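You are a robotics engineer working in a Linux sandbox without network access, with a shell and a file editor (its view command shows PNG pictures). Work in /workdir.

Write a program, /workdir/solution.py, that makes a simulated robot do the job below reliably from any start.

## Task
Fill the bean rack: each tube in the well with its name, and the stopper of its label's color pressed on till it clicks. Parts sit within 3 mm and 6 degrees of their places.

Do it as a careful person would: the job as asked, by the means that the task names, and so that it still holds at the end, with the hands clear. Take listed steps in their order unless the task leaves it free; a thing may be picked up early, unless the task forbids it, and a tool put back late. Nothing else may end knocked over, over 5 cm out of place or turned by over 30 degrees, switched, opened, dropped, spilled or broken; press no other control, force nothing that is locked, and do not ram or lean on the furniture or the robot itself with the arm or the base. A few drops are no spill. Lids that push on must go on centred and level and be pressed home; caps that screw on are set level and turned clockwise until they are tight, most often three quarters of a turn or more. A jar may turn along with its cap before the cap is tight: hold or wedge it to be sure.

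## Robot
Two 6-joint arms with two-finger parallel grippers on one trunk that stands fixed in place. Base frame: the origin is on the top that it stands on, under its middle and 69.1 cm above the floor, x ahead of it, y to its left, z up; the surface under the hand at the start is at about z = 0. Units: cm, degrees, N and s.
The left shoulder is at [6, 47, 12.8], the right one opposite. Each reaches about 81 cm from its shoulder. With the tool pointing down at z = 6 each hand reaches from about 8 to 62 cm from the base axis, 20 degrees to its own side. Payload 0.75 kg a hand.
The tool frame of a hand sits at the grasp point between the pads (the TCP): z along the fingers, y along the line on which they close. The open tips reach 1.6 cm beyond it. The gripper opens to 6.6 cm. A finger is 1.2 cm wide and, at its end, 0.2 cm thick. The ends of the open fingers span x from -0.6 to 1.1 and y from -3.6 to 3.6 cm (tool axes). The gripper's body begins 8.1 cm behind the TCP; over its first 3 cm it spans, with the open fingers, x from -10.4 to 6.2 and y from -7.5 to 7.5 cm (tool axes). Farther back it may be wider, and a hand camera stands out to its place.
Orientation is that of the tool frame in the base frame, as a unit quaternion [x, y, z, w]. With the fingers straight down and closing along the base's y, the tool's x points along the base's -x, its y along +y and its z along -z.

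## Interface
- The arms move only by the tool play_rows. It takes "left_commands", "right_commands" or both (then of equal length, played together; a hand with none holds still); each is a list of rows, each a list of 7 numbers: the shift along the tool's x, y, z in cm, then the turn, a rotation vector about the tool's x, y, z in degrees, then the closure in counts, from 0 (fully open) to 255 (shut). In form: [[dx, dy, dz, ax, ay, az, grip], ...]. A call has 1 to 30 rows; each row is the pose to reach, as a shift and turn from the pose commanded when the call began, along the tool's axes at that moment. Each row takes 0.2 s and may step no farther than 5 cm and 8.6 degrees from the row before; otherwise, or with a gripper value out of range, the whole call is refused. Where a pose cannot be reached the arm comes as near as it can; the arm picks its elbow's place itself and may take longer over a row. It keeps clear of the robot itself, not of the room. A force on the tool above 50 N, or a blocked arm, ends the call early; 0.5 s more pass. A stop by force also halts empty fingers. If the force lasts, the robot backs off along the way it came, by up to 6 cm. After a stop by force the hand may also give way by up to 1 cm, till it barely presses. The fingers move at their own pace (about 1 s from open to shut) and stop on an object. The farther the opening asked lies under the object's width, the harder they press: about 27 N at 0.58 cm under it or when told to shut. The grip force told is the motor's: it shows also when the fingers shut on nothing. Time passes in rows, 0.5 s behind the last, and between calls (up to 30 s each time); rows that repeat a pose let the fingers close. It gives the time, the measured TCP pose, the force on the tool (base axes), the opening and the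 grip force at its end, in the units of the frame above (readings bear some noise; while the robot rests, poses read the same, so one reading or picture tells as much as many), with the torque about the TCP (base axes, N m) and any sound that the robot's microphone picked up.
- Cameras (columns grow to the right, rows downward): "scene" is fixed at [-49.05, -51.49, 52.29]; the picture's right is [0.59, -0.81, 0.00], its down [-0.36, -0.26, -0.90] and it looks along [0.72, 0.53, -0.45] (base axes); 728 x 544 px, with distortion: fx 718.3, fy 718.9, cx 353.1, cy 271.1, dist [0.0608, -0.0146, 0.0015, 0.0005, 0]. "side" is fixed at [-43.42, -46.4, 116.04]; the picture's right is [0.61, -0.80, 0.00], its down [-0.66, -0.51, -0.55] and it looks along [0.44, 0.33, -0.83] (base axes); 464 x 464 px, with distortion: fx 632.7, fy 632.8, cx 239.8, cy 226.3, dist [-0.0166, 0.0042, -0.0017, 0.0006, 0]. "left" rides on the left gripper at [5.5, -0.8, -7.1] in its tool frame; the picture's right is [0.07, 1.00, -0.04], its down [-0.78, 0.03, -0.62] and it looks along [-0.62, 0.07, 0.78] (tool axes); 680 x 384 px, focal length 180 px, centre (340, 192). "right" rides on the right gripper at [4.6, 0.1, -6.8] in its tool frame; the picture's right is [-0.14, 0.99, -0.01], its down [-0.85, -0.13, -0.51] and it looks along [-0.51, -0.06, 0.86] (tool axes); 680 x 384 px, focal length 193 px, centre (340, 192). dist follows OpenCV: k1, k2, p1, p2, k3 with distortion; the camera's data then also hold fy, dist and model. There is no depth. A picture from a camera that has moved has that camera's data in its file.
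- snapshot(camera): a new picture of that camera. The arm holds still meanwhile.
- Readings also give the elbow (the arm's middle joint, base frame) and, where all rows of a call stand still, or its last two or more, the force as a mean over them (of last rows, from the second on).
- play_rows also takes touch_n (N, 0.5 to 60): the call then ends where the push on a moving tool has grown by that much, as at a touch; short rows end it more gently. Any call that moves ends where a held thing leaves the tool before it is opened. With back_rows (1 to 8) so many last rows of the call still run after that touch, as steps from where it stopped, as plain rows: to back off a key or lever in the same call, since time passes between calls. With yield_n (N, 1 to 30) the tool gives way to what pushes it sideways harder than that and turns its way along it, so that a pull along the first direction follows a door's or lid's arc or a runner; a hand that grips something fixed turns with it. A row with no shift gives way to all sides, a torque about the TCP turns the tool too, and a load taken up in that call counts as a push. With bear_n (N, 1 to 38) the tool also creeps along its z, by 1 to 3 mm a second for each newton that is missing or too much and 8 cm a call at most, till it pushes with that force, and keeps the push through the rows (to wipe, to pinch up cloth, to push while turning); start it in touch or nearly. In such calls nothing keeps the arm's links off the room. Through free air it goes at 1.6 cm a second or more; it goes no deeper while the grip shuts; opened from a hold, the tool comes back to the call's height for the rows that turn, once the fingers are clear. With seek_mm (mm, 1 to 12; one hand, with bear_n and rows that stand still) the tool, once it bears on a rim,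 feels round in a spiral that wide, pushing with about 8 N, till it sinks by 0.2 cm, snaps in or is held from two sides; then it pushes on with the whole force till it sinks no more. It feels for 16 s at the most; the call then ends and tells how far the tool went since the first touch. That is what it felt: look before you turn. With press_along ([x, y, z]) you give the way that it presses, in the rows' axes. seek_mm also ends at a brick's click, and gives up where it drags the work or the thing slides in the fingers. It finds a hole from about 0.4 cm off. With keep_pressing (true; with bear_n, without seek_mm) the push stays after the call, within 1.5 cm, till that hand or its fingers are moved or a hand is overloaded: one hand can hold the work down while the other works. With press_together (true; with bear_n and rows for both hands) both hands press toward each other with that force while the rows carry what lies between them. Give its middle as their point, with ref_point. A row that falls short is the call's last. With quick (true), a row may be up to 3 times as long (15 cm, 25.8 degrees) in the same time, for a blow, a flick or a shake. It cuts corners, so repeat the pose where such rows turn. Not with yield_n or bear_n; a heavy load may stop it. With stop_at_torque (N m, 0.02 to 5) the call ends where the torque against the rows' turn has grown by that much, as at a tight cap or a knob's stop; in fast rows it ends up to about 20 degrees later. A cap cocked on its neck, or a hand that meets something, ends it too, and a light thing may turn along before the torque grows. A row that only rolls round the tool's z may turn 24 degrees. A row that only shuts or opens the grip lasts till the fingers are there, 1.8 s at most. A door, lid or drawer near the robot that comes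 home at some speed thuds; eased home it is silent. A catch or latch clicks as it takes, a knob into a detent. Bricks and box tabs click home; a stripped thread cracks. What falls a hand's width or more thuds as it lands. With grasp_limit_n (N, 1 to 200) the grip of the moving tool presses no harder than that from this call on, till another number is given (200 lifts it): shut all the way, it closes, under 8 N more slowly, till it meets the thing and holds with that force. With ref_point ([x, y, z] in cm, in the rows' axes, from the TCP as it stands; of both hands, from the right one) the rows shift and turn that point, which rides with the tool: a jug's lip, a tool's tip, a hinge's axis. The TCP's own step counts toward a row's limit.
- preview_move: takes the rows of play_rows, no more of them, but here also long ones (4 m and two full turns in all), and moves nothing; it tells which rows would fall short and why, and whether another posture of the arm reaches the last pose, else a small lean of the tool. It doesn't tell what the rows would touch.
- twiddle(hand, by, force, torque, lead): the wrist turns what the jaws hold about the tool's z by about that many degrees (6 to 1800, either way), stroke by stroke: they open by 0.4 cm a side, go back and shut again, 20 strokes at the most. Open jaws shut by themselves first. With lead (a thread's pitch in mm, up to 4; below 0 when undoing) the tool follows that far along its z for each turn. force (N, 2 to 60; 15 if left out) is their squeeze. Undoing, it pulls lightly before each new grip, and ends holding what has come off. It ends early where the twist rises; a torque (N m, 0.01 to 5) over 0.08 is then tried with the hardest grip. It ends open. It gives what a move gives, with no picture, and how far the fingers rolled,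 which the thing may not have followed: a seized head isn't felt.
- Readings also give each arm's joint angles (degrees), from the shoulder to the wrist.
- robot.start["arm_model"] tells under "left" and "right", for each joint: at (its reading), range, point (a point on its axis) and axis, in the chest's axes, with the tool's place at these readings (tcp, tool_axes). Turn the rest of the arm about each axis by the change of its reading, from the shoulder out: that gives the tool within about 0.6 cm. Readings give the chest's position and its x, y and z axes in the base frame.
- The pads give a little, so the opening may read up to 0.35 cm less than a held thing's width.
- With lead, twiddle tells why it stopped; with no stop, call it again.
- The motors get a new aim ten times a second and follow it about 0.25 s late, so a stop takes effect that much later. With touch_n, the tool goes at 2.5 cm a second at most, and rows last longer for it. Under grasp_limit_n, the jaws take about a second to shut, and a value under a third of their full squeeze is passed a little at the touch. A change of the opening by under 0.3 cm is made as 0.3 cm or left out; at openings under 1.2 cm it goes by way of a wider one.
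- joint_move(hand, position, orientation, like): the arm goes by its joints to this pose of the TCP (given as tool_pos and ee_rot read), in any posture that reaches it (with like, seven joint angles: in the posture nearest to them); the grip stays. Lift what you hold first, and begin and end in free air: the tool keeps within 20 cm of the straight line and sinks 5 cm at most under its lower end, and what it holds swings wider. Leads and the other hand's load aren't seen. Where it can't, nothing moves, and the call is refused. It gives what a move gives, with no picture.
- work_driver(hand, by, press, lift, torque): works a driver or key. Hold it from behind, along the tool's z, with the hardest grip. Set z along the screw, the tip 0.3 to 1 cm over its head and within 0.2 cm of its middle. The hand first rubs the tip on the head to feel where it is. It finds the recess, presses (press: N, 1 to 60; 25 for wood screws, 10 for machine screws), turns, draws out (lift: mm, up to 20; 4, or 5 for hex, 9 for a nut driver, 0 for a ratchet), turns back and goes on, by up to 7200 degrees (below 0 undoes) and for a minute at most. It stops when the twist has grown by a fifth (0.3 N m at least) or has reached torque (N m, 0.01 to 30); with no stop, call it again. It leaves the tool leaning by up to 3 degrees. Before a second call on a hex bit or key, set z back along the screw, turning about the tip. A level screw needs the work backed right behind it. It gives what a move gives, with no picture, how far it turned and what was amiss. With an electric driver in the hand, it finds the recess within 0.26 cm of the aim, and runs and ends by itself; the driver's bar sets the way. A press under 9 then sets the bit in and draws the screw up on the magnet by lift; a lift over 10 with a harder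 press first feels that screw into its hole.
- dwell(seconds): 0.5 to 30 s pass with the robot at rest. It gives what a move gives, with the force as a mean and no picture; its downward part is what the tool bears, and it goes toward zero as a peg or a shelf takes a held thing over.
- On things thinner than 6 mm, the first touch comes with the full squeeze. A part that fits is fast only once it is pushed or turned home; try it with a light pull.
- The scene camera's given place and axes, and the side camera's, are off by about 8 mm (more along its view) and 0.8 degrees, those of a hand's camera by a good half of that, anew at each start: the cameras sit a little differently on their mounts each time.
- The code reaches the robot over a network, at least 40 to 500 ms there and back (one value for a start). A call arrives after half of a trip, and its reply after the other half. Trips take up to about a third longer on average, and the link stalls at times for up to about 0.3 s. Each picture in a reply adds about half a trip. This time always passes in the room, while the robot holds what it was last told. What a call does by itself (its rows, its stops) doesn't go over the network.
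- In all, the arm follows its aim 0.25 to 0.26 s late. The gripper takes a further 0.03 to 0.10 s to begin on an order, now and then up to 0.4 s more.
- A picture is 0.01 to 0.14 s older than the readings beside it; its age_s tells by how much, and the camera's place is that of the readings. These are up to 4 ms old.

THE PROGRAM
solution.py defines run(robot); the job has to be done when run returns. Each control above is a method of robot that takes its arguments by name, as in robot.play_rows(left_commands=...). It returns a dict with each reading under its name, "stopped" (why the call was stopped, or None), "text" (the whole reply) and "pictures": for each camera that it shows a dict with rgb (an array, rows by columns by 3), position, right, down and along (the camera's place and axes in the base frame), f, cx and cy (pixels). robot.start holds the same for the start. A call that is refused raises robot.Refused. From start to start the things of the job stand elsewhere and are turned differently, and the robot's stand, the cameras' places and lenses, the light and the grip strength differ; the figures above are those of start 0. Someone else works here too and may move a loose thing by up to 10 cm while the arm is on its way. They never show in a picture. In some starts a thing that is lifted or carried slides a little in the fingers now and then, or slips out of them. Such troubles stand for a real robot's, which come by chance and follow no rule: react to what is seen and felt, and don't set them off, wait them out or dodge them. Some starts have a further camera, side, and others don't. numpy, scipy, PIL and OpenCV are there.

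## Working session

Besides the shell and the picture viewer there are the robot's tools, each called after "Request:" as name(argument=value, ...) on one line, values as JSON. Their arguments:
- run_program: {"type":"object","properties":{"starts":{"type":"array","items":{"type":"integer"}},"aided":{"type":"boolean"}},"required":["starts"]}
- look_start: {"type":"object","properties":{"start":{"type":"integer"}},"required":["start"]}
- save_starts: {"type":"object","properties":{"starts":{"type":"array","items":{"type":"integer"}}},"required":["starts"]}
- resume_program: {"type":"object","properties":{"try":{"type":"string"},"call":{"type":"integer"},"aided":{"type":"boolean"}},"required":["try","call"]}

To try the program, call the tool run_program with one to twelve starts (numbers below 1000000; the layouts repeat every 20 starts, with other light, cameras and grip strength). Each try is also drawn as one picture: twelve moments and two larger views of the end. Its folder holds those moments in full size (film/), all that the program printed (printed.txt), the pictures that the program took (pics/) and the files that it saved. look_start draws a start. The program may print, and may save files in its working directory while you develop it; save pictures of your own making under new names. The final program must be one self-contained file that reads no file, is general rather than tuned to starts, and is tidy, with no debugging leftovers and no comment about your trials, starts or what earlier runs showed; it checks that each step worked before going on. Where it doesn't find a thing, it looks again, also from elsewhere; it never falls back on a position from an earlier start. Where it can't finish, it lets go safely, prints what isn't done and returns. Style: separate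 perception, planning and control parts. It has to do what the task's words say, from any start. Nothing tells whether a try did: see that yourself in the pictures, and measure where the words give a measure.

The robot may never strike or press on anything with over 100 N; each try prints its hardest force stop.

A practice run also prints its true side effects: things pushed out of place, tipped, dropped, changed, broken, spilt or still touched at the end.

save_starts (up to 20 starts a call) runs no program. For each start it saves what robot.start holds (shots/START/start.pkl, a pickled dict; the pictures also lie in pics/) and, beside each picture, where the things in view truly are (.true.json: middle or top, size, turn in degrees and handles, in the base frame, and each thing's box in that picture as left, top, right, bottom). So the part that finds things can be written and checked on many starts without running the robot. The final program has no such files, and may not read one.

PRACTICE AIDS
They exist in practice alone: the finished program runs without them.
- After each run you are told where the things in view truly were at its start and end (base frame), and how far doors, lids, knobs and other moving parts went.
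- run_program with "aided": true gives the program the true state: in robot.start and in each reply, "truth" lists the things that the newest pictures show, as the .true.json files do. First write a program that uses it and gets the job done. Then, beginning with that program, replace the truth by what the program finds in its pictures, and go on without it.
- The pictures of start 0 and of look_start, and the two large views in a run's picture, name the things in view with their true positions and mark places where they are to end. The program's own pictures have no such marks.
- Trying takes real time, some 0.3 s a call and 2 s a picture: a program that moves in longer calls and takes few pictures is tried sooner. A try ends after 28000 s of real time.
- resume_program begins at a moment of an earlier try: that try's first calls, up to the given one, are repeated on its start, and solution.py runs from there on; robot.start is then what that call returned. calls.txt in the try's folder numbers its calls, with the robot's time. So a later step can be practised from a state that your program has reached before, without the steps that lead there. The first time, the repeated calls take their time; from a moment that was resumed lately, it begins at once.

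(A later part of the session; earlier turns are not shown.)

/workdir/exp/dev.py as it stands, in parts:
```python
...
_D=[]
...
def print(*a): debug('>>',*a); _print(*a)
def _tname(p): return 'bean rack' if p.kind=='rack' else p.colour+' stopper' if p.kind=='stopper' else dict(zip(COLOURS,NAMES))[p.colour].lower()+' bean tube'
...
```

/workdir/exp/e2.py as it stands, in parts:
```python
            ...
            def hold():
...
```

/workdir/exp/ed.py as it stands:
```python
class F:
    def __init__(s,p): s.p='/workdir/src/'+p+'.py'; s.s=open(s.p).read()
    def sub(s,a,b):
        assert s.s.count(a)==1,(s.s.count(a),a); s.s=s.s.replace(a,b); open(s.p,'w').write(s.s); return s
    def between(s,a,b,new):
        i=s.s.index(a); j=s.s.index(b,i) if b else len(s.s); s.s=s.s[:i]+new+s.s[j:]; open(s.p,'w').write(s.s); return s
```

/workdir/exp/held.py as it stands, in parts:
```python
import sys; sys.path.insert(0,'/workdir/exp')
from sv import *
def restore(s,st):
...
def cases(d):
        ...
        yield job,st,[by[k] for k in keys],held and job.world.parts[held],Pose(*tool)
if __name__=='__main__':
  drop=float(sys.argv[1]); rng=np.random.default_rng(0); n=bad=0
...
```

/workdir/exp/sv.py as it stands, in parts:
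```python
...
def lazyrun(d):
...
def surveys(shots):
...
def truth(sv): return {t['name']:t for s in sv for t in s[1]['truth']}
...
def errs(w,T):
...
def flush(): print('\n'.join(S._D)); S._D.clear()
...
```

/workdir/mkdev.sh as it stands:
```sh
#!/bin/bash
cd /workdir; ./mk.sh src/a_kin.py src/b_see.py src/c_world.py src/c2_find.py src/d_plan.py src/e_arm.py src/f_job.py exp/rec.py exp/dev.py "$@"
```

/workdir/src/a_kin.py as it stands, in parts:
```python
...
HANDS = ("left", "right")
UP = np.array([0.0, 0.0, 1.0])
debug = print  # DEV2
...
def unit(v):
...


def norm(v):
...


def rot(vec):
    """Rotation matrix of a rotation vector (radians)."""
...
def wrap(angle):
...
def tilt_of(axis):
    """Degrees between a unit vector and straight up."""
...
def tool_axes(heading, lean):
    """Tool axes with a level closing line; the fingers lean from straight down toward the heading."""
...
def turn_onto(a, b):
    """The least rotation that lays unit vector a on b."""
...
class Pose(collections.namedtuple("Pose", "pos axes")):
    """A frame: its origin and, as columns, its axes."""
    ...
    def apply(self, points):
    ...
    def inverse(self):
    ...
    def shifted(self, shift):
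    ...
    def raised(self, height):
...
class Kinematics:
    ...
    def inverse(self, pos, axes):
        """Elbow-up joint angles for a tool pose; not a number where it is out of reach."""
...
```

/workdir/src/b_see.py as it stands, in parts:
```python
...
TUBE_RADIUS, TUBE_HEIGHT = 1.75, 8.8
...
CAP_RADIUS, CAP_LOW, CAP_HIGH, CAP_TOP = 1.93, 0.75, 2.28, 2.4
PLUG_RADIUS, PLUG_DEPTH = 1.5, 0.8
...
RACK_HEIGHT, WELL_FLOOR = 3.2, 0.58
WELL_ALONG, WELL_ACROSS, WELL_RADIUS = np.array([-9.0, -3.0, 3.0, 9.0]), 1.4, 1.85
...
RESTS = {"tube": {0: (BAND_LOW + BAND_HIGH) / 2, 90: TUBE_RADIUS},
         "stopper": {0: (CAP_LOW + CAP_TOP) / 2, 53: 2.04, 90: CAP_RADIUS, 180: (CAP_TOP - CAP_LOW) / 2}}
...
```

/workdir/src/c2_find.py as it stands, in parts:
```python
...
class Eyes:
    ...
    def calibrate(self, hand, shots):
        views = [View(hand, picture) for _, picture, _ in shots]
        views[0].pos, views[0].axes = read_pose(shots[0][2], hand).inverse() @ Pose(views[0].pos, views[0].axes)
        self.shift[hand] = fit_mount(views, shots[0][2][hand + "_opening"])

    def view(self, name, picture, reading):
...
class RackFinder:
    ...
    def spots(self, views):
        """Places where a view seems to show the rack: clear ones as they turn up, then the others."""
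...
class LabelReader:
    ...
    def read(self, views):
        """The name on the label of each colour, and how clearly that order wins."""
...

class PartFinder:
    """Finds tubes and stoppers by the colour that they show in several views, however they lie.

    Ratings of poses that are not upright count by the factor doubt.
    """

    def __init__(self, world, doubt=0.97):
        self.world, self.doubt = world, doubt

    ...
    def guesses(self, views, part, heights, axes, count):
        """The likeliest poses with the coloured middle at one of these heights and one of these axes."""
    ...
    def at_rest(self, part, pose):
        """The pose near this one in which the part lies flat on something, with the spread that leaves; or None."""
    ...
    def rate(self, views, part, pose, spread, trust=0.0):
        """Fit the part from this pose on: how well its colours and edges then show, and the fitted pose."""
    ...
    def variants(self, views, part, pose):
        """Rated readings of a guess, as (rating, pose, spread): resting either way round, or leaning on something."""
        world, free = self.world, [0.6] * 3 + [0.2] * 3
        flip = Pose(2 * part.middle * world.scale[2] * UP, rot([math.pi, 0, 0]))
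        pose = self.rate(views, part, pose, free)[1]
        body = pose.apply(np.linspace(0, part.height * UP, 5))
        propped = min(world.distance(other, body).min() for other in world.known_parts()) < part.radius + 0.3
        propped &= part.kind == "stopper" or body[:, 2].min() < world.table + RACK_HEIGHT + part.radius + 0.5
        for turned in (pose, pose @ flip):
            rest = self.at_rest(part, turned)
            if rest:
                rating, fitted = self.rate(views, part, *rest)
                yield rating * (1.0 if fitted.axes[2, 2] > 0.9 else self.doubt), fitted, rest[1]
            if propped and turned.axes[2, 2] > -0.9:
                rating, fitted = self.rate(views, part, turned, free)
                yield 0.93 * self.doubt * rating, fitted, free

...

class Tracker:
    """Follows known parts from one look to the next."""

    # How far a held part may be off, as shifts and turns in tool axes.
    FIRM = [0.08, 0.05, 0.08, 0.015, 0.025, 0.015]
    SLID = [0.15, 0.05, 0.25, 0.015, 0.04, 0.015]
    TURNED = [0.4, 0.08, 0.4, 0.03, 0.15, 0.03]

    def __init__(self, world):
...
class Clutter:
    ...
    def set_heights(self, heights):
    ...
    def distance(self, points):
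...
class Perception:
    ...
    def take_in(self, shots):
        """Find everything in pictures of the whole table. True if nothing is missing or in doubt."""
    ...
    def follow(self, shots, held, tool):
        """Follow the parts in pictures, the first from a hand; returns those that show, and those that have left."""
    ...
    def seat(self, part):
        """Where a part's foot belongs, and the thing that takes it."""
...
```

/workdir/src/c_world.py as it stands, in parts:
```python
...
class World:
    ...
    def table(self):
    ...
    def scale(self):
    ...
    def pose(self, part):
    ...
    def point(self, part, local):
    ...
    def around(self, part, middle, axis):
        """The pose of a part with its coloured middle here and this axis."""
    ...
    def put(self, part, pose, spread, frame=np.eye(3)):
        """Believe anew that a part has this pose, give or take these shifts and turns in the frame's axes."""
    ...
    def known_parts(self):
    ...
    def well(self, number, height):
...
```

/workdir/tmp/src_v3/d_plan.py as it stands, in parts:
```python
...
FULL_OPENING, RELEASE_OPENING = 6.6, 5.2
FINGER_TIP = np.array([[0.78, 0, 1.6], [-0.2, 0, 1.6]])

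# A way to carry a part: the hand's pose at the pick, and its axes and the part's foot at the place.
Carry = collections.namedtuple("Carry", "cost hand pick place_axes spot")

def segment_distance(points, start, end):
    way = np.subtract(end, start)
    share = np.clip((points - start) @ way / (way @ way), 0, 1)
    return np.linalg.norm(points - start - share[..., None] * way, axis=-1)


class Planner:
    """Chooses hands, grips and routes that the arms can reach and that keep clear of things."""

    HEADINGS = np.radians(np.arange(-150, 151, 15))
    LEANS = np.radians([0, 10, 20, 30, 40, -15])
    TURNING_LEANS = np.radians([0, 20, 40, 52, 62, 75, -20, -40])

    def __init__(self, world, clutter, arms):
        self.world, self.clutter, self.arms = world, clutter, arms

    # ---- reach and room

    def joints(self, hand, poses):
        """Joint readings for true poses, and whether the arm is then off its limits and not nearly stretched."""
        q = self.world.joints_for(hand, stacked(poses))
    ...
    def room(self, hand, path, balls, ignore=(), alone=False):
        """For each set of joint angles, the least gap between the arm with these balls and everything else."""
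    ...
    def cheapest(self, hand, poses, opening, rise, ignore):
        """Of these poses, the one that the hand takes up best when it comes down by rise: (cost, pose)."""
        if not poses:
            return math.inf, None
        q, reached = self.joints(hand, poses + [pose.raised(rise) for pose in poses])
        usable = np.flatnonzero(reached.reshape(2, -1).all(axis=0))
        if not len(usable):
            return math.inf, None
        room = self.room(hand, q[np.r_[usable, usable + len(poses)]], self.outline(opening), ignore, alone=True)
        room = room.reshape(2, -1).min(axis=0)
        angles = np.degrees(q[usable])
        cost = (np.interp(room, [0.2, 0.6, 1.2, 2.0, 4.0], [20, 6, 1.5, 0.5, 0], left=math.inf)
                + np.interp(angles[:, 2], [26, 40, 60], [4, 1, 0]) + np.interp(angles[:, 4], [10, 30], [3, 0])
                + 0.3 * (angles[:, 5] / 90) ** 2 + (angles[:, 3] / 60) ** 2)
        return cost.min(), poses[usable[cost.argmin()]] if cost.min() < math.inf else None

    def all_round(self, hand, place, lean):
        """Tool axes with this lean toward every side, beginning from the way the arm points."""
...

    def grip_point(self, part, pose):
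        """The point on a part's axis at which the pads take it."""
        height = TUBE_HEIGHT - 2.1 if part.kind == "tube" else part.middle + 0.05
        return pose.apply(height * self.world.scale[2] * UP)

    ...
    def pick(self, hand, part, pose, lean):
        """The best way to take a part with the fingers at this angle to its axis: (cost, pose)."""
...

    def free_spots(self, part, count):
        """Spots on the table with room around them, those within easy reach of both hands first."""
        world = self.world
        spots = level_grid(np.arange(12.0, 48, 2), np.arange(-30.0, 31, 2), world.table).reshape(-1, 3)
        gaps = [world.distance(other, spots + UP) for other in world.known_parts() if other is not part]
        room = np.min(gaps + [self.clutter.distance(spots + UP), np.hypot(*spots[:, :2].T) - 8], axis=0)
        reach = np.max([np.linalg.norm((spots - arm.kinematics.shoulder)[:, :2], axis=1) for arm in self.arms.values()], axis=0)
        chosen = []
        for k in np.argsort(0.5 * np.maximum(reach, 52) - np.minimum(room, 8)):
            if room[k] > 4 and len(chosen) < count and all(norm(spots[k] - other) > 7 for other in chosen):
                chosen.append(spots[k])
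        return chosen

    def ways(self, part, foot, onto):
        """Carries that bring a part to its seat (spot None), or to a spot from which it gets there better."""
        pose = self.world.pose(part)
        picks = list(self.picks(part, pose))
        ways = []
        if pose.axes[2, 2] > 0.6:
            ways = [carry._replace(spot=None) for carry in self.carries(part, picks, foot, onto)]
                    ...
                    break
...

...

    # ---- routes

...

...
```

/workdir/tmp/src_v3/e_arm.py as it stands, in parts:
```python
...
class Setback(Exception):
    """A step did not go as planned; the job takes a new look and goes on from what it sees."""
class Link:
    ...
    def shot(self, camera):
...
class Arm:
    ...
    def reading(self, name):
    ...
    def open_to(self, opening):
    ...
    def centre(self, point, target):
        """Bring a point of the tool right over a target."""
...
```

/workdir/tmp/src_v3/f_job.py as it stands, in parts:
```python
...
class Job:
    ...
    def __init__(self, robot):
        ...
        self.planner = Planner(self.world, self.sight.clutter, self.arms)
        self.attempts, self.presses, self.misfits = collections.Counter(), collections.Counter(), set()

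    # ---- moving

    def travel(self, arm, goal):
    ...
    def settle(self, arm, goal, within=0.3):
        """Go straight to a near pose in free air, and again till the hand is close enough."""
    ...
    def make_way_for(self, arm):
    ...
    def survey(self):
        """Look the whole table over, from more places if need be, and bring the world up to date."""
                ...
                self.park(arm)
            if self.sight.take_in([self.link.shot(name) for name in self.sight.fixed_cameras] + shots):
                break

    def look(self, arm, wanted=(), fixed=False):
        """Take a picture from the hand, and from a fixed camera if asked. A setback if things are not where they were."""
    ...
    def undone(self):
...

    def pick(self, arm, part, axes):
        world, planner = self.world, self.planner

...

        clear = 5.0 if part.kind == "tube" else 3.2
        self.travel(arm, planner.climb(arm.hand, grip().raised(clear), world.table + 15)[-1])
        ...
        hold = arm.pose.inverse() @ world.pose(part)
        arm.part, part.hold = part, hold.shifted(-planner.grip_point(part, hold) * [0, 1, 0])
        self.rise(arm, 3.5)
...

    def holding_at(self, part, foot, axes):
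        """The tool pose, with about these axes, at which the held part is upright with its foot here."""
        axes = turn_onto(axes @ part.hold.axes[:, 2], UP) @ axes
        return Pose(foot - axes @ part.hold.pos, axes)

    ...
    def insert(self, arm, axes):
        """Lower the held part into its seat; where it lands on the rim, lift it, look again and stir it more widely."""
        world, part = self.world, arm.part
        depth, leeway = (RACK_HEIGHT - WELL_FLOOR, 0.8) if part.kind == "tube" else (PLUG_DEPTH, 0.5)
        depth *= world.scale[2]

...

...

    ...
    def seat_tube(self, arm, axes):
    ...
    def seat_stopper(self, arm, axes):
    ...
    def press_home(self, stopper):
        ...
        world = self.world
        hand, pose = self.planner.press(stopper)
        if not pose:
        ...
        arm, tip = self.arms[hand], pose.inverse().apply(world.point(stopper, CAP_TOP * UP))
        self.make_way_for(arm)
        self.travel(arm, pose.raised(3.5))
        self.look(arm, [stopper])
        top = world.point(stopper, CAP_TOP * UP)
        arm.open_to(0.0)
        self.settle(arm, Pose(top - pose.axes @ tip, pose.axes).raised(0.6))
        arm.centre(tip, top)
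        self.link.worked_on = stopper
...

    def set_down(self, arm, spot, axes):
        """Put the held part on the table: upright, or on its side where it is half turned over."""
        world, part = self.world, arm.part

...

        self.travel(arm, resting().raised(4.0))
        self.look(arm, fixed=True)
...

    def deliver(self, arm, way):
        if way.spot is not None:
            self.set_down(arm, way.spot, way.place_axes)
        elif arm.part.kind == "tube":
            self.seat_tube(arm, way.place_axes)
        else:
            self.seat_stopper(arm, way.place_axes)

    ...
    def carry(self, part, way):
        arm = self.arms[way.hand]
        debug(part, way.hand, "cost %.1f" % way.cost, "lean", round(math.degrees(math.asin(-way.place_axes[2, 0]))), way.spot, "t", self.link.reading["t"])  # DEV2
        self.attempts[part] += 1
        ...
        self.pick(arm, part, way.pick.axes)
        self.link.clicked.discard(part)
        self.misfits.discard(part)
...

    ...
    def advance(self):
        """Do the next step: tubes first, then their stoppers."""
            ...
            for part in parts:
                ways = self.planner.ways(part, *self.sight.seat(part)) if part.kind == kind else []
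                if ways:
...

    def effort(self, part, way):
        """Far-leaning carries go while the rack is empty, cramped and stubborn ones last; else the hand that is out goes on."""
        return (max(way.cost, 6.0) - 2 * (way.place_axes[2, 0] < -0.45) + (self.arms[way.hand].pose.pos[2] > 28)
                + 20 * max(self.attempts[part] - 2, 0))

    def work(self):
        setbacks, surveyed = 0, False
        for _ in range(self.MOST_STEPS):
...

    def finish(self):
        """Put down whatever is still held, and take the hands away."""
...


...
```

```bash
cd /workdir && export OPENBLAS_NUM_THREADS=1 && ./mkdev.sh && cat > exp/ori.py <<'E'
import sys; sys.path.insert(0,'/workdir/exp')
from held import *
def states(d):
    C=list(cases(d)); job=C[0][0]; s=job.sight; log,shots=lazyrun('runs/'+d)
    for k,sv in enumerate(surveys(shots)):
        i0=min(x[1]['i'] for x in sv); before=[c for c in C if c[2][0][1]['i']<i0]
        if len(sv)<6 or (k and not before): continue
        if before:
            _,st,sh,part,tool=before[-1]; restore(s,st); s.follow(sh,part,tool)
            if part and sv[0][2][sh[0][0]+'_opening']>5: part.hold=None; part.known=False
        yield job,k,sv
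if __name__=='__main__':
 for d in sys.argv[1:]:
  done=set()
  for job,k,sv in states(d):
    s=job.sight; w=s.world; T=truth(sv)
    key=lambda p:(p.colour,T[S._tname(p)]['tilt'],round(T[S._tname(p)]['centre'][0]))
    odd=[p for p in w.stoppers.values() if S._tname(p) in T and T[S._tname(p)]['tilt']>5 and not p.hold and key(p) not in done]
    if not odd: continue
    s.take_in(sv); views=[s.eyes.view(*x) for x in sv]; F=PartFinder(w)
    for p in w.stoppers.values():
        if not p.known or p.hold: continue
        done.add(key(p)); keep=w.pose(p); mid=w.point(p,p.middle*UP); t=time.time(); R={}
        for tilt,n in ((0,1),(53,6),(90,8),(180,1),(30,6)):
            for turn in np.arange(n)*2*np.pi/n:
                g=w.around(p,mid,rot([0,0,turn])@rot([0,np.radians(tilt),0])@UP)
                r=(g,[.6]*3+[.2]*3) if tilt==30 else F.at_rest(p,g)
                if r:
                    v,po=F.rate(views,p,*r); R.setdefault(tilt,[]).append((round(v,2),round(tilt_of(po.axes[:,2]))))
        print(d[9:],k,p.colour,'true',T[S._tname(p)]['tilt'],'z',T[S._tname(p)]['centre'][2],{a:max(b) if a==30 else max(b)[0] for a,b in R.items()},'%.1fs'%(time.time()-t),flush=True)
        w.put(p,keep,Tracker.FIRM)
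E
(timeout 550 python exp/ori.py 012_start18 012_start26 012_start27 012_start36 > tmp/r1.txt 2>&1 &) ; timeout 550 python exp/ori.py 012_start24 012_start23 012_start34 012_start37 012_start35 | sed 's/np.float64//g'; sleep 20; cat tmp/r1.txt | sed 's/np.float64//g'
```

```text
2219 solution.py
24 2 blue true 0 z 9.2 {0: 0.82, 30: (0.8, 5)} 1.1s
24 2 yellow true 0 z 9.2 {0: 0.78, 30: (0.78, 6)} 1.1s
24 2 red true 0 z 9.2 {0: 0.8, 30: (0.8, 5)} 1.0s
24 2 green true 53 z 0.9 {0: 0.66, 53: 0.81, 90: 0.69, 180: 0.55, 30: (0.73, 42)} 3.4s
24 4 blue true 0 z 9.2 {0: 0.8, 30: (0.79, 5)} 1.1s
24 4 yellow true 0 z 9.2 {0: 0.78, 30: (0.78, 5)} 1.2s
24 4 red true 0 z 9.2 {0: 0.8, 30: (0.79, 4)} 1.1s
24 4 green true 37 z 9.8 {0: 0.63, 30: (0.77, 33)} 1.1s
24 5 blue true 0 z 9.2 {0: 0.8, 30: (0.79, 5)} 1.1s
24 5 yellow true 0 z 9.2 {0: 0.78, 30: (0.78, 4)} 1.1s
24 5 red true 0 z 9.2 {0: 0.8, 30: (0.8, 5)} 1.1s
24 5 green true 27 z 9.7 {0: 0.64, 30: (0.79, 26)} 1.1s
23 3 blue true 180 z 1.0 {0: 0.63, 90: 0.49, 180: 0.65, 30: (0.68, 17)} 2.6s
23 3 yellow true 0 z 1.0 {0: 0.78, 53: 0.68, 90: 0.67, 180: 0.73, 30: (0.8, 9)} 3.7s
23 3 red true 0 z 9.4 {0: 0.8, 30: (0.79, 7)} 1.0s
23 3 green true 0 z 1.0 {0: 0.86, 53: 0.66, 90: 0.69, 180: 0.82, 30: (0.86, 5)} 3.4s
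34 2 blue true 0 z 9.1 {0: 0.81, 30: (0.8, 7)} 1.1s
34 2 yellow true 0 z 0.4 {0: 0.78, 53: 0.64, 90: 0.7, 180: 0.75, 30: (0.79, 10)} 3.4s
34 2 red true 0 z 0.4 {0: 0.8, 53: 0.66, 90: 0.6, 180: 0.75, 30: (0.79, 8)} 3.3s
34 2 green true 180 z 0.4 {0: 0.63, 90: 0.53, 180: 0.7, 30: (0.72, 34)} 2.5s
37 2 blue true 0 z 0.9 {0: 0.8, 53: 0.64, 90: 0.6, 180: 0.75, 30: (0.82, 11)} 3.4s
37 2 yellow true 180 z 0.9 {0: 0.73, 180: 0.81, 30: (0.81, 11)} 1.3s
37 2 red true 0 z 9.0 {0: 0.81, 30: (0.81, 5)} 1.1s
37 2 green true 0 z 0.9 {0: 0.84, 53: 0.61, 90: 0.67, 180: 0.8, 30: (0.83, 11)} 3.3s
26 1 blue true 0 z 0.4 {0: 0.84, 53: 0.79, 90: 0.7, 180: 0.79, 30: (0.85, 13)} 3.8s
26 1 yellow true 0 z 9.6 {0: 0.8, 30: (0.79, 4)} 1.2s
26 1 red true 180 z 0.4 {0: 0.77, 53: 0.72, 90: 0.65, 180: 0.84, 30: (0.84, 22)} 3.9s
26 1 green true 0 z 0.4 {0: 0.85, 53: 0.68, 90: 0.75, 180: 0.79, 30: (0.85, 4)} 3.9s
36 2 blue true 0 z 9.7 {0: 0.77, 30: (0.77, 5)} 1.2s
36 2 yellow true 0 z 9.7 {0: 0.81, 30: (0.81, 5)} 1.2s
36 2 red true 0 z 9.7 {0: 0.82, 30: (0.81, 4)} 1.2s
36 2 green true 180 z 0.7 {0: 0.76, 90: 0.59, 180: 0.83, 30: (0.8, 16)} 2.5s
36 3 blue true 0 z 9.7 {0: 0.77, 30: (0.76, 6)} 1.2s
36 3 yellow true 0 z 9.7 {0: 0.8, 30: (0.8, 5)} 1.2s
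36 3 red true 0 z 9.7 {0: 0.81, 30: (0.81, 4)} 1.1s
36 3 green true 90 z 1.4 {0: 0.65, 53: 0.66, 90: 0.79, 180: 0.54, 30: (0.71, 30)} 3.2s
```

```bash
cd /workdir && export OPENBLAS_NUM_THREADS=1 && python - <<'E'
import sys; sys.path.insert(0,'exp')
from ed import F
f=F('c2_find')
f.between('''    def variants(self, views, part, pose):''','''class Tracker:''','''    def favour(self, pose):
        """Parts mostly stand upright; the other poses also fit more easily by chance."""
        return 1.0 if pose.axes[2, 2] > 0.99 else self.doubt * (1.0 if pose.axes[2, 2] < -0.99 else 0.96)

    def variants(self, views, part, pose, trust=0.0):
        """Readings of a guess: resting either way round, or leaning on something."""
        world, free = self.world, [0.6] * 3 + [0.2] * 3
        flip = Pose(2 * part.middle * world.scale[2] * UP, rot([math.pi, 0, 0]))
        pose = self.rate(views, part, pose, free)[1]
        body = pose.apply(np.linspace(0, part.height * UP, 5))
        propped = min(world.distance(other, body).min() for other in world.known_parts()) < part.radius + 0.3
        propped &= part.kind == "stopper" or body[:, 2].min() < world.table + RACK_HEIGHT + part.radius + 0.5
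        for turned in (pose, pose @ flip):
            rest = self.at_rest(part, turned)
            if rest:
                rating, fitted = self.rate(views, part, *rest, trust)
                yield Reading(rating * self.favour(fitted), fitted, rest[1])
            if propped and turned.axes[2, 2] > -0.9:
                rating, fitted = self.rate(views, part, turned, free, trust)
                yield Reading(0.93 * self.doubt * rating, fitted, free)

    def find(self, views, part):
        """Look for a part where it was, upright on the table, in the rack, then anywhere and anyhow. A reading, or None."""
        world = self.world
        readings, enough = [Reading(0.0, None, None)], 0.45 if part.kind == "tube" else 0.62
        former = part.known and self.at_rest(part, world.pose(part))
        part.known = False
        if former:
            rating, pose = self.rate(views, part, *former, trust=0.5)
            readings.append(Reading(1.15 * rating, pose, former[1]))
        sunk = WELL_FLOOR if part.kind == "tube" else WELL_FLOOR + TUBE_HEIGHT - PLUG_DEPTH
        anyhow = fanned({0: 1, 30: 8, 60: 12, 90: 18, 115: 8})
        for search in (lambda: self.guesses(views, part, np.array([part.middle * world.scale[2]]), [UP], 1),
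                       lambda: [Pose(world.well(number, sunk), np.eye(3)) for number in range(len(WELL_ALONG))],
                       lambda: self.guesses(views, part, np.arange(1.0, 13, 0.8), anyhow, 4)):
            if all(reading.rating < enough for reading in readings):
                readings += [variant for guess in search() for variant in self.variants(views, part, guess)]
        best = max(readings, key=lambda reading: reading.rating)
        debug("   find", part, np.round([r[0] for r in readings[1:]], 2), best.pose and (best.pose.pos.round(1), best.pose.axes[:, 2].round(2)))  # DEV2
        if best.rating < 0.55 * enough:
            return None
        world.put(part, best.pose, best.spread)
        return best

    def try_tipped(self, views, stopper, found):
        """A stopper's outline is nearly round: where a reading of it fits poorly, try it tipped toward every side."""
        world, middle = self.world, self.world.point(stopper, stopper.middle * UP)
        readings = [found._replace(rating=self.rate(views, stopper, *found[1:], trust=0.5)[0] * self.favour(found.pose))]
        for axis in fanned({45: 5, 90: 7}) if readings[0].rating < 0.82 else ():
            readings += self.variants(views, stopper, world.around(stopper, middle, axis), trust=0.5)
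        if len(readings) > 1: debug("   tipped?", stopper, round(readings[0].rating, 2), round(tilt_of(found.pose.axes[:, 2])), max((round(float(r.rating), 2), round(tilt_of(r.pose.axes[:, 2]))) for r in readings[1:]))  # DEV2
        world.put(stopper, *max(readings, key=lambda reading: reading.rating)[1:])


''')
f.sub('''class PartFinder:
    """Finds tubes and stoppers by the colour that they show in several views, however they lie.

    Ratings of poses that are not upright count by the factor doubt.
    """
''','''Reading = collections.namedtuple("Reading", "rating pose spread")


def fanned(counts):
    """Unit vectors all round, so many for each tilt in degrees."""
    return [rot(turn * UP) @ rot([0, math.radians(tilt), 0]) @ UP
            for tilt, count in counts.items() for turn in np.arange(count) * 2 * math.pi / count]


class PartFinder:
    """Finds tubes and stoppers by the colour that they show in several views, however they lie.

    Ratings of poses that are not upright count by the factor doubt.
    """
''')
f.sub('''        for part in loose:
            PartFinder(world).find(views, part)
''','''        finder = PartFinder(world)
        for part in loose:
            found = finder.find(views, part)
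            if found and part.kind == "stopper":
                finder.try_tipped(views, part, found)
''')
E
sed -i 's/\bReading\b/Sighting/g; s/\breadings\b\(.*\)/readings\1/' src/c2_find.py && python - <<'E'
import re
s=open('/workdir/src/c2_find.py').read()
i=s.index('class PartFinder'); j=s.index('class Tracker')
t=s[i:j].replace('readings','sightings').replace('Readings','Sightings').replace('reading','sighting')
open('/workdir/src/c2_find.py','w').write(s[:i]+t+s[j:])
E
./mkdev.sh && cat > exp/resv.py <<'E'
import sys; sys.path.insert(0,'/workdir/exp')
from ori import *
verbose=sys.argv[1]=='v'
for d in sys.argv[2:]:
    seen=set()
    for job,k,sv in states(d):
        s=job.sight; w=s.world; T=truth(sv); key=str([(n,np.round(t['centre']).tolist(),t['tilt']) for n,t in sorted(T.items()) if 'tube' in n or 'stopper' in n])
        if key in seen: continue
        seen.add(key); S._D.clear(); t=time.time(); ok=s.take_in(sv); E=errs(w,T); bad=[f'{n} {e-E["rack"]}' for n,e in E.items() if norm(e-E['rack'])>.6] if 'rack' in E else ['NO RACK']
        bad+=[f'{p} tilt {w.tilt(p):.0f}|{T[S._tname(p)]["tilt"]}' for p in w.known_parts() if S._tname(p) in T and max(w.tilt(p),T[S._tname(p)]['tilt'])>6]
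        R=[max(map(float,l.split('[')[1].split(']')[0].split()),default=0) for l in S._D if 'find' in l][-8:]
        print(d[1:3],d[9:],k,'%.0fs'%(time.time()-t),'min %.2f'%min(R),'tip',sum('tipped' in l for l in S._D),*[f'MISSING {p}' for p in w.parts if not(p.known or p.hold)],*bad,flush=True)
        if verbose: flush()
E
(timeout 570 python exp/resv.py q 012_start18 012_start26 012_start27 012_start36 012_start22 > tmp/r1.txt 2>&1 &) ; timeout 570 python exp/resv.py q 012_start24 012_start23 012_start34 012_start37 012_start35; cat tmp/r1.txt
```

```text
2244 solution.py
12 24 0 14s min 0.75 tip 0
12 24 1 5s min 0.71 tip 0
12 24 2 10s min 0.66 tip 1 green stopper tilt 53|53
12 24 3 5s min 0.68 tip 1
12 24 4 11s min 0.65 tip 1 green stopper tilt 34|37
12 24 5 10s min 0.68 tip 1 green stopper tilt 24|27
12 24 6 4s min 0.65 tip 0
12 23 0 20s min 0.78 tip 1
12 23 1 15s min 0.00 tip 1 MISSING yellow tube
12 23 3 11s min 0.63 tip 1 yellow tube tilt 90|90 blue stopper tilt 0|180
12 23 4 5s min 0.70 tip 0 yellow tube tilt 90|90
12 34 0 15s min 0.61 tip 0
12 34 1 13s min 0.53 tip 0 red tube tilt 87|90
12 34 2 11s min 0.67 tip 1 red tube tilt 90|90 green stopper tilt 180|180
12 34 3 10s min 0.66 tip 1 red tube tilt 90|90 green stopper tilt 180|180
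12 37 0 18s min 0.57 tip 0
12 37 1 10s min 0.41 tip 0
12 37 2 5s min 0.62 tip 0 yellow stopper tilt 180|180
12 37 3 5s min 0.57 tip 0
12 35 0 15s min 0.65 tip 0
12 35 1 12s min 0.69 tip 0 yellow tube tilt 90|90
12 35 2 5s min 0.68 tip 0
12 35 3 15s min 0.57 tip 1
12 35 4 9s min 0.71 tip 1
12 35 5 4s min 0.63 tip 0
12 18 0 15s min 0.74 tip 0
12 18 1 5s min 0.70 tip 0
12 18 2 6s min 0.70 tip 0 NO RACK
12 18 3 5s min 0.66 tip 0
12 26 0 20s min 0.76 tip 1
12 26 1 6s min 0.77 tip 0 red stopper tilt 180|180
12 26 2 5s min 0.77 tip 0
12 27 0 15s min 0.72 tip 0
12 27 1 11s min 0.59 tip 0 green tube tilt 90|90
12 27 2 5s min 0.71 tip 0 NO RACK
12 27 3 5s min 0.72 tip 0
12 36 0 15s min 0.80 tip 0
12 36 1 6s min 0.69 tip 0
12 36 2 5s min 0.79 tip 0 green stopper tilt 180|180
12 36 3 9s min 0.79 tip 1 green stopper tilt 90|90
12 36 4 5s min 0.78 tip 0
12 22 0 30s min 0.63 tip 3
12 22 2 26s min 0.57 tip 3 red tube tilt 90|90
12 22 4 21s min 0.68 tip 3 red tube tilt 90|90
12 22 6 21s min 0.68 tip 3 red tube tilt 90|90
12 22 7 22s min 0.63 tip 3 red tube tilt 90|90
```

```bash
cd /workdir && export OPENBLAS_NUM_THREADS=1 && python - <<'E'
import sys; sys.path.insert(0,'exp')
from ed import F
p=F('d_plan')
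p.between('''# A way to carry a part: the hand's pose''','''def segment_distance''','''# Where the pads take a part: in tool axes, and how far up the part, the usual height first.
PADS = {"tube": np.array([0.2, 0, 0.3]), "stopper": np.array([0.2, 0, 0.85])}
GRASP_HEIGHTS = {"tube": (6.7, 4.6, 2.5), "stopper": (1.63,)}

# A way to take a part: how far up, at what angle between the fingers and its axis, and with which tool axes.
Grasp = collections.namedtuple("Grasp", "cost hand height lean axes")
# A way to carry it: the tool's axes at the end, and the spot on the table, or None for the part's seat.
Carry = collections.namedtuple("Carry", "cost grasp axes spot")


def least_cost(ways):
    return min((way.cost for way in ways), default=math.inf)


def by_cost(ways, extra=0.0):
    return sorted((way._replace(cost=way.cost + extra) for way in ways if way.cost + extra < math.inf), key=lambda way: way.cost)


''')
p.sub('''    TURNING_LEANS = np.radians([0, 20, 40, 52, 62, 75, -20, -40])
''','''    ANY_LEANS = np.radians([0, 180] + [way * lean for lean in (20, 40, 52, 62, 75, 90, 105, 128, 140, 160) for way in (1, -1)])
    TURNS = np.radians([0, 90, -90, 180])
''')
p.sub('''        """Of these poses, the one that the hand takes up best when it comes down by rise: (cost, pose)."""''','''        """Of these poses, the one that the hand takes up best when it comes down by rise: (cost, axes)."""''')
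p.sub('''        return cost.min(), poses[usable[cost.argmin()]] if cost.min() < math.inf else None
''','''        return cost.min(), poses[usable[cost.argmin()]].axes
''')
p.between('''    def grip_point(self, part, pose):''','''    def free_spots''','''    def grip(self, part, pose, height, axes):
        """The tool pose with these axes that has the pads so far up a part with this pose, and the tips off the table."""
        tool = Pose(pose.apply(height * self.world.scale[2] * UP) - axes @ PADS[part.kind], axes)
        return tool.raised(max(0.0, self.world.table + 0.35 - tool.apply(FINGER_TIP)[:, 2].min()))

    def grasp(self, part, pose, hand, height, lean):
        """The best way for a hand to take a part so far up, with the fingers at this angle to its axis."""
        axis = pose.axes[:, 2]
        if abs(axis[2]) > 0.97:
            options = self.all_round(hand, pose.pos, lean if axis[2] > 0 else lean - math.pi)
        else:
            across = unit(np.cross(axis, UP))
            options = [np.c_[np.cross(y, axis), y, axis] @ tool_axes(0, lean) for y in (across, -across)]
        grips = [self.grip(part, pose, height, axes) for axes in options if axes[2, 2] < -0.55]
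        cost, axes = self.cheapest(hand, grips, FULL_OPENING, 6, [part])
        if cost < math.inf:
            hides_label = part.kind == "tube" and lean < 0
            cost += (tilt_of(-axes[:, 2]) / (23 if axis[2] > 0.97 else 35)) ** 2 + 2 * hides_label
        return Grasp(cost + 0.5 * (GRASP_HEIGHTS[part.kind][0] - height), hand, height, lean, axes)

    def grasps(self, part, pose):
        """The usual ways to take an upright part; failing these, all that there are."""
        def among(heights, leans):
            return by_cost(self.grasp(part, pose, *choice) for choice in itertools.product(HANDS, heights, leans))

        usual = among(GRASP_HEIGHTS[part.kind][:1], self.LEANS) if pose.axes[2, 2] > 0.97 else []
        return usual or among(GRASP_HEIGHTS[part.kind], self.ANY_LEANS)

    def release(self, part, grasp, ends, spot, onto=None):
        """The carry to the best of these ends, each given as the part's pose and the tool's axes."""
        grips = [self.grip(part, pose, grasp.height, axes) for pose, axes in ends]
        cost, axes = self.cheapest(grasp.hand, grips, RELEASE_OPENING, 8 if part.kind == "tube" else 5, [part, onto])
        return Carry(grasp.cost + cost, grasp, axes, spot)

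    def seatings(self, part, grasps, seat):
        """Carries to a part's seat, with those of these grasps that are near enough to the usual ones."""
        foot, onto = seat
        return by_cost(
            self.release(part, grasp, [(Pose(foot, np.eye(3)), axes) for axes in self.all_round(grasp.hand, foot, grasp.lean)],
                         None, onto)
            for grasp in grasps if -0.45 < grasp.lean < 0.85 and grasp.height > GRASP_HEIGHTS[part.kind][0] - 1)

    def left_at(self, part, grasp, axes, spot):
        """How a part in this grasp comes to rest on a spot when the tool has these axes."""
        return self.world.resting(part, spot, -axes @ [math.sin(grasp.lean), 0, math.cos(grasp.lean)])

    def landings(self, part, grasps, spot, turn):
        """Carries that leave a part on a spot, turned from upright by so much about the line between the pads."""
        return by_cost(
            self.release(part, grasp, [(self.left_at(part, grasp, axes, spot), axes)
                                       for axes in self.all_round(grasp.hand, spot, grasp.lean - turn)], spot)
            for grasp in grasps if abs(wrap(grasp.lean - turn)) < (1.0 if turn else 1.4))

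''')
p.sub('''            if room[k] > 4 and len(chosen) < count and all(norm(spots[k] - other) > 7 for other in chosen):''','''            if room[k] > needed and len(chosen) < 10 and all(norm(spots[k] - other) > 7 for other in chosen):''')
p.sub('''    def free_spots(self, part, count):
        """Spots on the table with room around them, those within easy reach of both hands first."""
        world = self.world
''','''    def free_spots(self, part, turn):
        """Spots on the table with room for a part that is turned so, those within easy reach of both hands first."""
        world, needed = self.world, 6.5 if turn and part.kind == "tube" else 4
''')
p.between('''    def ways(self, part, foot, onto):''','''    # ---- routes''','''    def cost_onward(self, part, carry, seat):
        """What it costs to bring a part on to its seat from where this carry leaves it."""
        pose = self.left_at(part, *carry[1:])
        if pose.axes[2, 2] > 0.97:
            return 4 + least_cost(self.seatings(part, self.grasps(part, pose), seat))
        turns, steps = (self.TURNS[:1], 12) if pose.axes[2, 2] > -0.97 else (self.TURNS[1:3], 25)
        return steps + min(least_cost(self.landings(part, self.grasps(part, pose), carry.spot, turn)) for turn in turns)

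    def ways(self, part, seat):
        """Carries that bring a part to its seat, or to a spot and a pose from which it gets there better."""
        pose = self.world.pose(part)
        grasps, upright = self.grasps(part, pose), pose.axes[2, 2] > 0.97
        ways = self.seatings(part, grasps, seat) if upright else []
        for turn, content in zip(self.TURNS, [6] if upright else [14, 23, 23, 38]):
            for spot in self.free_spots(part, turn):
                landings = self.landings(part, grasps, spot, turn) if least_cost(ways) > content else []
                if landings:
                    ways += by_cost(landings[:1] if turn else landings, self.cost_onward(part, landings[0], seat))
        return by_cost(ways)

    def way_on(self, hand, part, seat):
        """The carry that brings a held part to its seat, if one is given and in reach, or else to a free spot; or None."""
        height = part.hold.inverse().apply(PADS[part.kind])[2] / self.world.scale[2]
        held = [Grasp(0, hand, height, math.atan2(-part.hold.axes[0, 2], -part.hold.axes[2, 2]), None)]
        ways = self.seatings(part, held, seat) if seat else []
        for turn in self.TURNS:
            for spot in self.free_spots(part, turn):
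                ways += by_cost(self.landings(part, held, spot, turn), 8 + 8 * abs(turn))
        return min(ways, key=lambda way: way.cost, default=None)

    def press(self, stopper):
        """How shut fingers press best on the middle of a stopper: (cost, hand, tool axes, the point that touches)."""
        top, options = self.world.point(stopper, CAP_TOP * UP), []
        for hand, lean in itertools.product(HANDS, self.LEANS[self.LEANS >= 0]):
            tip = FINGER_TIP[0] if lean else FINGER_TIP.mean(axis=0)
            cost, axes = self.cheapest(hand, [Pose(top - axes @ tip, axes) for axes in self.all_round(hand, top, lean)],
                                       0.0, 4, [stopper])
            options.append((cost + (lean / 0.3) ** 2, hand, axes, tip))
        return min(options, key=lambda option: option[0])

''')
j=F('f_job')
j.between('''    def pick(self, arm, part, axes):''','''        clear = 5.0''','''    def pick(self, arm, part, grasp):
        world, planner = self.world, self.planner

        def grip():
            return planner.grip(part, world.pose(part), grasp.height, grasp.axes)

''')
j.sub('''hold.shifted(-planner.grip_point(part, hold) * [0, 1, 0])''','''hold.shifted(-hold.apply(grasp.height * UP) * [0, 1, 0])''')
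j.between('''    def holding_at(self, part, foot, axes):''','''        return Pose(foot - axes''','''    def holding_at(self, part, foot, axes, axis=UP):
        """The tool pose, with about these axes, at which the held part has its foot here and this axis."""
        axes = turn_onto(axes @ part.hold.axes[:, 2], axis) @ axes
''')
j.sub('''(PLUG_DEPTH, 0.5)''','''(PLUG_DEPTH, 0.4)''')
j.between('''        hand, pose = self.planner.press(stopper)''','''        arm.centre(tip, top)''','''        cost, hand, axes, tip = self.planner.press(stopper)
        if cost == math.inf:
            self.misfits.add(stopper)
            raise Setback(f"no hand gets at the {stopper}")
        arm = self.arms[hand]
        self.make_way_for(arm)
        self.travel(arm, Pose(world.point(stopper, CAP_TOP * UP) - axes @ tip, axes).raised(3.5))
        self.look(arm, [stopper])
        top = world.point(stopper, CAP_TOP * UP)
        arm.open_to(0.0)
        self.settle(arm, Pose(top - axes @ tip, axes).raised(0.6))
''')
j.between('''        """Put the held part on the table: upright''','''        self.travel(arm, resting().raised(4.0))''','''        """Put the held part on the table, the way up that it has with these tool axes."""
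        part = arm.part

        def resting():
            rest = self.world.resting(part, spot, axes @ part.hold.axes[:, 2])
            return self.holding_at(part, rest.pos, axes, rest.axes[:, 2])

''')
j.sub('''            self.set_down(arm, way.spot, way.place_axes)
        elif arm.part.kind == "tube":
            self.seat_tube(arm, way.place_axes)
        else:
            self.seat_stopper(arm, way.place_axes)''','''            self.set_down(arm, way.spot, way.axes)
        elif arm.part.kind == "tube":
            self.seat_tube(arm, way.axes)
        else:
            self.seat_stopper(arm, way.axes)''')
j.sub('''        self.make_way_for(arm)
        self.deliver(arm, way)

    def carry''','''        self.make_way_for(arm)
        self.surveyed &= way.spot is None
        self.deliver(arm, way)

    def carry''')
j.between('''        arm = self.arms[way.hand]
''','''        self.link.clicked.discard(part)''','''        arm = self.arms[way.grasp.hand]
        debug(part, arm.hand, "cost %.1f" % way.cost, "grasp", way.grasp.height, round(math.degrees(way.grasp.lean)), "lean", round(math.degrees(math.asin(-way.axes[2, 0]))), way.spot, "t", self.link.reading["t"])  # DEV2
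        self.attempts[part] += 1
        self.surveyed &= self.world.tilt(part) < 14
        self.make_way_for(arm)
        self.pick(arm, part, way.grasp)
''')
j.sub('''self.planner.ways(part, *self.sight.seat(part))''','''self.planner.ways(part, self.sight.seat(part))''')
j.sub('''(way.place_axes[2, 0] < -0.45) + (self.arms[way.hand].pose''','''(way.axes[2, 0] < -0.45) + (self.arms[way.grasp.hand].pose''')
j.between('''        setbacks, surveyed = 0, False''','''    def finish''','''        setbacks = 0
        for _ in range(self.MOST_STEPS):
            try:
                if not (self.surveyed and self.undone()):
                    self.survey()
                    if not self.undone():
                        return
                self.advance()
            except Setback as setback:
                print(f"Setback: {setback}.")
                setbacks, self.surveyed = setbacks + 1, False
                if setbacks >= self.MOST_SETBACKS:
                    return

''')
j.sub('''            if self.sight.take_in([self.link.shot(name) for name in self.sight.fixed_cameras] + shots):
                break
''','''            if self.sight.take_in([self.link.shot(name) for name in self.sight.fixed_cameras] + shots):
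                break
        self.surveyed = True
''')
j.sub('''collections.Counter(), collections.Counter(), set()
''','''collections.Counter(), collections.Counter(), set()
        self.surveyed = False
''')
E
./mkdev.sh && cat > exp/lie.py <<'E'
import sys; sys.path.insert(0,'/workdir/exp')
from held import *
def last(d,k=-1):
    job,st,sh,part,tool=list(cases(d))[k]; restore(job.sight,st); job.sight.clutter.set_heights(st['heights'].astype(float)); return job
def chain(job,p):
    w=job.world; P=job.planner; out=[]
    for _ in range(6):
        t=time.time(); ways=P.ways(p,job.sight.seat(p))
        if not ways: return False,out
        y=ways[0]; out.append('[%s h%.1f l%d c%.0f %s %.0fs]'%(y.grasp.hand[0],y.grasp.height,round(np.degrees(y.grasp.lean)),y.cost,'seat' if y.spot is None else y.spot[:2].astype(int),time.time()-t))
        if y.spot is None: return True,out
        w.put(p,P.left_at(p,*y[1:]),Tracker.FIRM); out.append(round(w.tilt(p)))
    return False,out
if __name__=='__main__':
  for d in sys.argv[1:]:
    job=last(d); w=job.world
    for p in w.parts[1:]:
        if w.tilt(p)>20: print(d[9:],p,round(w.tilt(p)),*chain(job,p))
E
timeout 500 python exp/lie.py 012_start22 012_start23 012_start30 012_start31 012_start34
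```

```text
2271 solution.py
22 red tube 90 True ['[r h4.6 l105 c20 [14 -4] 1s]', 90, '[r h6.7 l62 c10 [14 -4] 0s]', 0, '[l h6.7 l0 c0 seat 0s]']
23 yellow tube 90 True ['[r h6.7 l105 c18 [12 10] 1s]', 90, '[l h6.7 l62 c11 [14  4] 0s]', 0, '[r h6.7 l0 c1 seat 0s]']
30 yellow tube 90 True ['[l h6.7 l-62 c11 [16 -2] 0s]', 0, '[r h6.7 l0 c0 seat 0s]']
31 yellow tube 90 True ['[l h6.7 l128 c18 [20 -6] 1s]', 90, '[r h6.7 l62 c8 [16  0] 0s]', 0, '[l h6.7 l0 c0 seat 0s]']
34 red tube 90 True ['[l h2.5 l105 c21 [14  8] 1s]', 90, '[l h6.7 l52 c9 [16  0] 1s]', 0, '[l h6.7 l0 c0 seat 0s]']
34 green stopper 180 False []
```

```bash
cd /workdir && export OPENBLAS_NUM_THREADS=1 && wc -l solution.py && grep -c "_drop_insert" solution.py; cat > /tmp/a.py <<'E'
import sys; sys.path.insert(0,'/workdir/exp')
from lie import *
job=last('012_start34'); w=job.world; P=job.planner; p=w.stoppers['green']; pose=w.pose(p)
G=P.grasps(p,pose); print([(g.hand[0],round(np.degrees(g.lean)),round(g.cost,1)) for g in G])
for turn in P.TURNS:
    for spot in P.free_spots(p,turn)[:3]:
        L=P.landings(p,G,spot,turn); print(round(np.degrees(turn)),spot,len(L),L and (round(L[0].cost,1),P.cost_onward(p,L[0],job.sight.seat(p))))
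C=job.sight.clutter; i,j=int(pose.pos[0]+14),int(pose.pos[1]+64)
print(C.heights[i-8:i+12,j-12:j+9].astype(int))
E
timeout 300 python /tmp/a.py
```

```text
2271 solution.py
0
[]
0 [16.    2.   -0.79] 0 []
0 [16.   -6.   -0.79] 0 []
0 [14.   10.   -0.79] 0 []
90 [16.    2.   -0.79] 0 []
90 [16.   -6.   -0.79] 0 []
90 [14.   10.   -0.79] 0 []
-90 [16.    2.   -0.79] 0 []
-90 [16.   -6.   -0.79] 0 []
-90 [14.   10.   -0.79] 0 []
180 [16.    2.   -0.79] 0 []
180 [16.   -6.   -0.79] 0 []
180 [14.   10.   -0.79] 0 []
[[ 0  0  0  0  0  0  0  0  0  0  0  0  0  0  0  0  0  0  0  0  0]
 [ 0  0  0  0  0  0  0  0  0  0  0  0  0  0  0  0  0  0  0  0  0]
 [ 0  0  0  0  0  0  0  0  0  0  0  0  0  0  0  0  0  0  0  0  0]
 [ 0  0  0  0  0  0  0  0  0  0  0  0  0  0  0  0  0  0  0  0  0]
 [ 0  0  0  0  0  0  0  0  0  0  0  0  0  0  0  0  0  0  0  0  0]
 [ 0  0  0  0  0  0  0  0  0  0  0  0  0  0  0  0  0  0  0  0  0]
 [ 0  0  0  0  0  0  0  0  0  0  0  0  0  0  0  0  0  0  0  0  0]
 [ 0  0  0  0  0  0  0  0  0  0  0  0  0  0  0  0  0  0  0  0  0]
 [ 0  0  0  0  0  0  0  0  0  0  0  0  0  0  0  0  0  0  0  0  0]
 [ 0  0  0  0  0  0  0  0  0  0  0  0  0  0  0  0  0  0  0  0  0]
 [ 0  0  0  0 25 25 25 25  0  0  0  0  0  0  0  0  0  0  0  0  0]
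 [ 0  0 25 25 25 25 25 25 25 25  0  0  0  0  0  0  0  0  0  0  0]
 [25 25 25 25 25 25 25 25 25 25 21 15  0  0  0  0  0  0  0  0  0]
 [25 25 25 25 25 25 25 25 25 25 25 19 15 15  0  0  0  0  0  0  0]
 [25 25 25 25 25 25 25 25 25 25 25 25 25 25 15  0  0  0  0  0  0]
 [25 25 25 25 25 25 25 25 25 25 25 25 25 25 25  0  0  0  0  0  0]
 [25 25 25 25 25 25 25 25 25 25 25 25 25 25 25 25  0  0  0  0  0]
 [25 25 25 25 25 25 25 25 25 25 25 25 25 25 25 25  0  0  0  0  0]
 [25 25 25 25 25 25 25 25 25 25 25 25 25 25 25 25  0  0  0  0  0]
 [25 25 25 25 25 25 25 25 25 25 25 25 25 25 25 25  0  0  0  0  0]]
```

```bash
cd /workdir && export OPENBLAS_NUM_THREADS=1 && cat > exp/mc.py <<'E'
import sys; sys.path.insert(0,'/workdir/exp')
from lie import *
mode=sys.argv[1]; rng=np.random.default_rng(1); N=collections.Counter()
for d in sys.argv[2:]:
    job,st,*_=next(cases(d)); w=job.world; C=job.sight.clutter
    restore(job.sight,st); C.set_heights(st['heights'].astype(float))
    for p in w.parts[1:]*(3 if mode=='move' else 1):
        restore(job.sight,st)
        if not all(q.known for q in w.parts): break
        if p.kind=='stopper':
            for t in w.tubes.values(): w.put(t,Pose(job.sight.seat(t)[0],np.eye(3)),Tracker.FIRM)
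        p0=w.pose(p).pos
        for _ in range(100):
            a=rng.uniform(0,7); way=np.array([np.cos(a),np.sin(a),0])
            spot=p0+rng.uniform(3,10)*way if mode=='move' else p0+rng.uniform(0,.8)*(job.sight.seat(p)[0]-p0)*[1,1,0]+rng.uniform(0,7)*way
            a=rng.uniform(0,7); tilt=0 if mode=='move' else rng.choice(list(RESTS[p.kind])[1:])
            pose=w.resting(p,spot,rot([0,0,a])@rot([0,np.radians(tilt),0])@UP); core=pose.apply(np.linspace(0,p.height*UP,5))
            gap=min([w.distance(o,core).min() for o in w.parts if o is not p]+[C.distance(core).min(),np.hypot(*core[:,:2].T).min()-5.2])-p.radius
            if gap>(1.5 if mode=='move' else .3): break
        w.put(p,pose,Tracker.FIRM); ok,out=chain(job,p); N[p.kind,ok]+=1
        if not ok: print(d,p,tilt,spot.round(),'gap %.1f clutter %.1f'%(gap,C.distance(core).min()-p.radius),*out,flush=True)
print(N)
E
R="010_start1 010_start5 010_start7 010_start9 010_start11 010_start13 010_start14 010_start15 011_start2 011_start8 011_start10 011_start12 011_start16 011_start17 011_start18 011_start19 012_start23 012_start24 012_start26"
(timeout 560 python exp/mc.py fall $R > tmp/r1.txt 2>&1 &) ; timeout 560 python exp/mc.py move $R; sleep 100; cat tmp/r1.txt
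```

```text
010_start14 green stopper 0 [ 37. -16.  -1.] gap 2.1 clutter 4.1
011_start10 red tube 0 [ 12. -38.  -1.] gap 12.4 clutter 12.4
012_start26 red tube 0 [ 1. 38. -1.] gap 4.5 clutter 4.5
Counter({('stopper', True): 227, ('tube', True): 226, ('tube', False): 2, ('stopper', False): 1})
010_start1 blue tube 90 [42.  1. -0.] gap 1.5 clutter 1.5
010_start1 yellow tube 90 [ 45. -14.  -0.] gap 1.7 clutter 1.7
010_start1 red stopper 53 [ 26. -17.  -0.] gap 1.1 clutter 13.0
010_start5 blue tube 90 [54. -1. -1.] gap 3.1 clutter 9.2
010_start5 green stopper 90 [33. -3. -1.] gap 0.9 clutter 21.1
010_start11 red stopper 90 [25.  0. -0.] gap 1.7 clutter 29.5
011_start8 red tube 90 [ 53. -30.  -1.] gap 3.0 clutter 3.0
011_start8 green tube 90 [ 33. -24.  -1.] gap 1.2 clutter 1.2
011_start10 red tube 90 [ 22. -38.  -1.] gap 1.3 clutter 1.3
011_start12 red stopper 90 [41. -3. -1.] gap 0.4 clutter 15.1
011_start17 blue stopper 90 [ 45. -16.  -0.] gap 3.6 clutter 3.6
011_start19 green stopper 90 [ 5. -7. -1.] gap 1.6 clutter 4.3
012_start23 green stopper 180 [31.  6. -0.] gap 0.8 clutter 1.5
012_start26 green stopper 90 [23. 10. -1.] gap 1.8 clutter 31.2
Counter({('tube', True): 70, ('stopper', True): 68, ('stopper', False): 8, ('tube', False): 6})
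```

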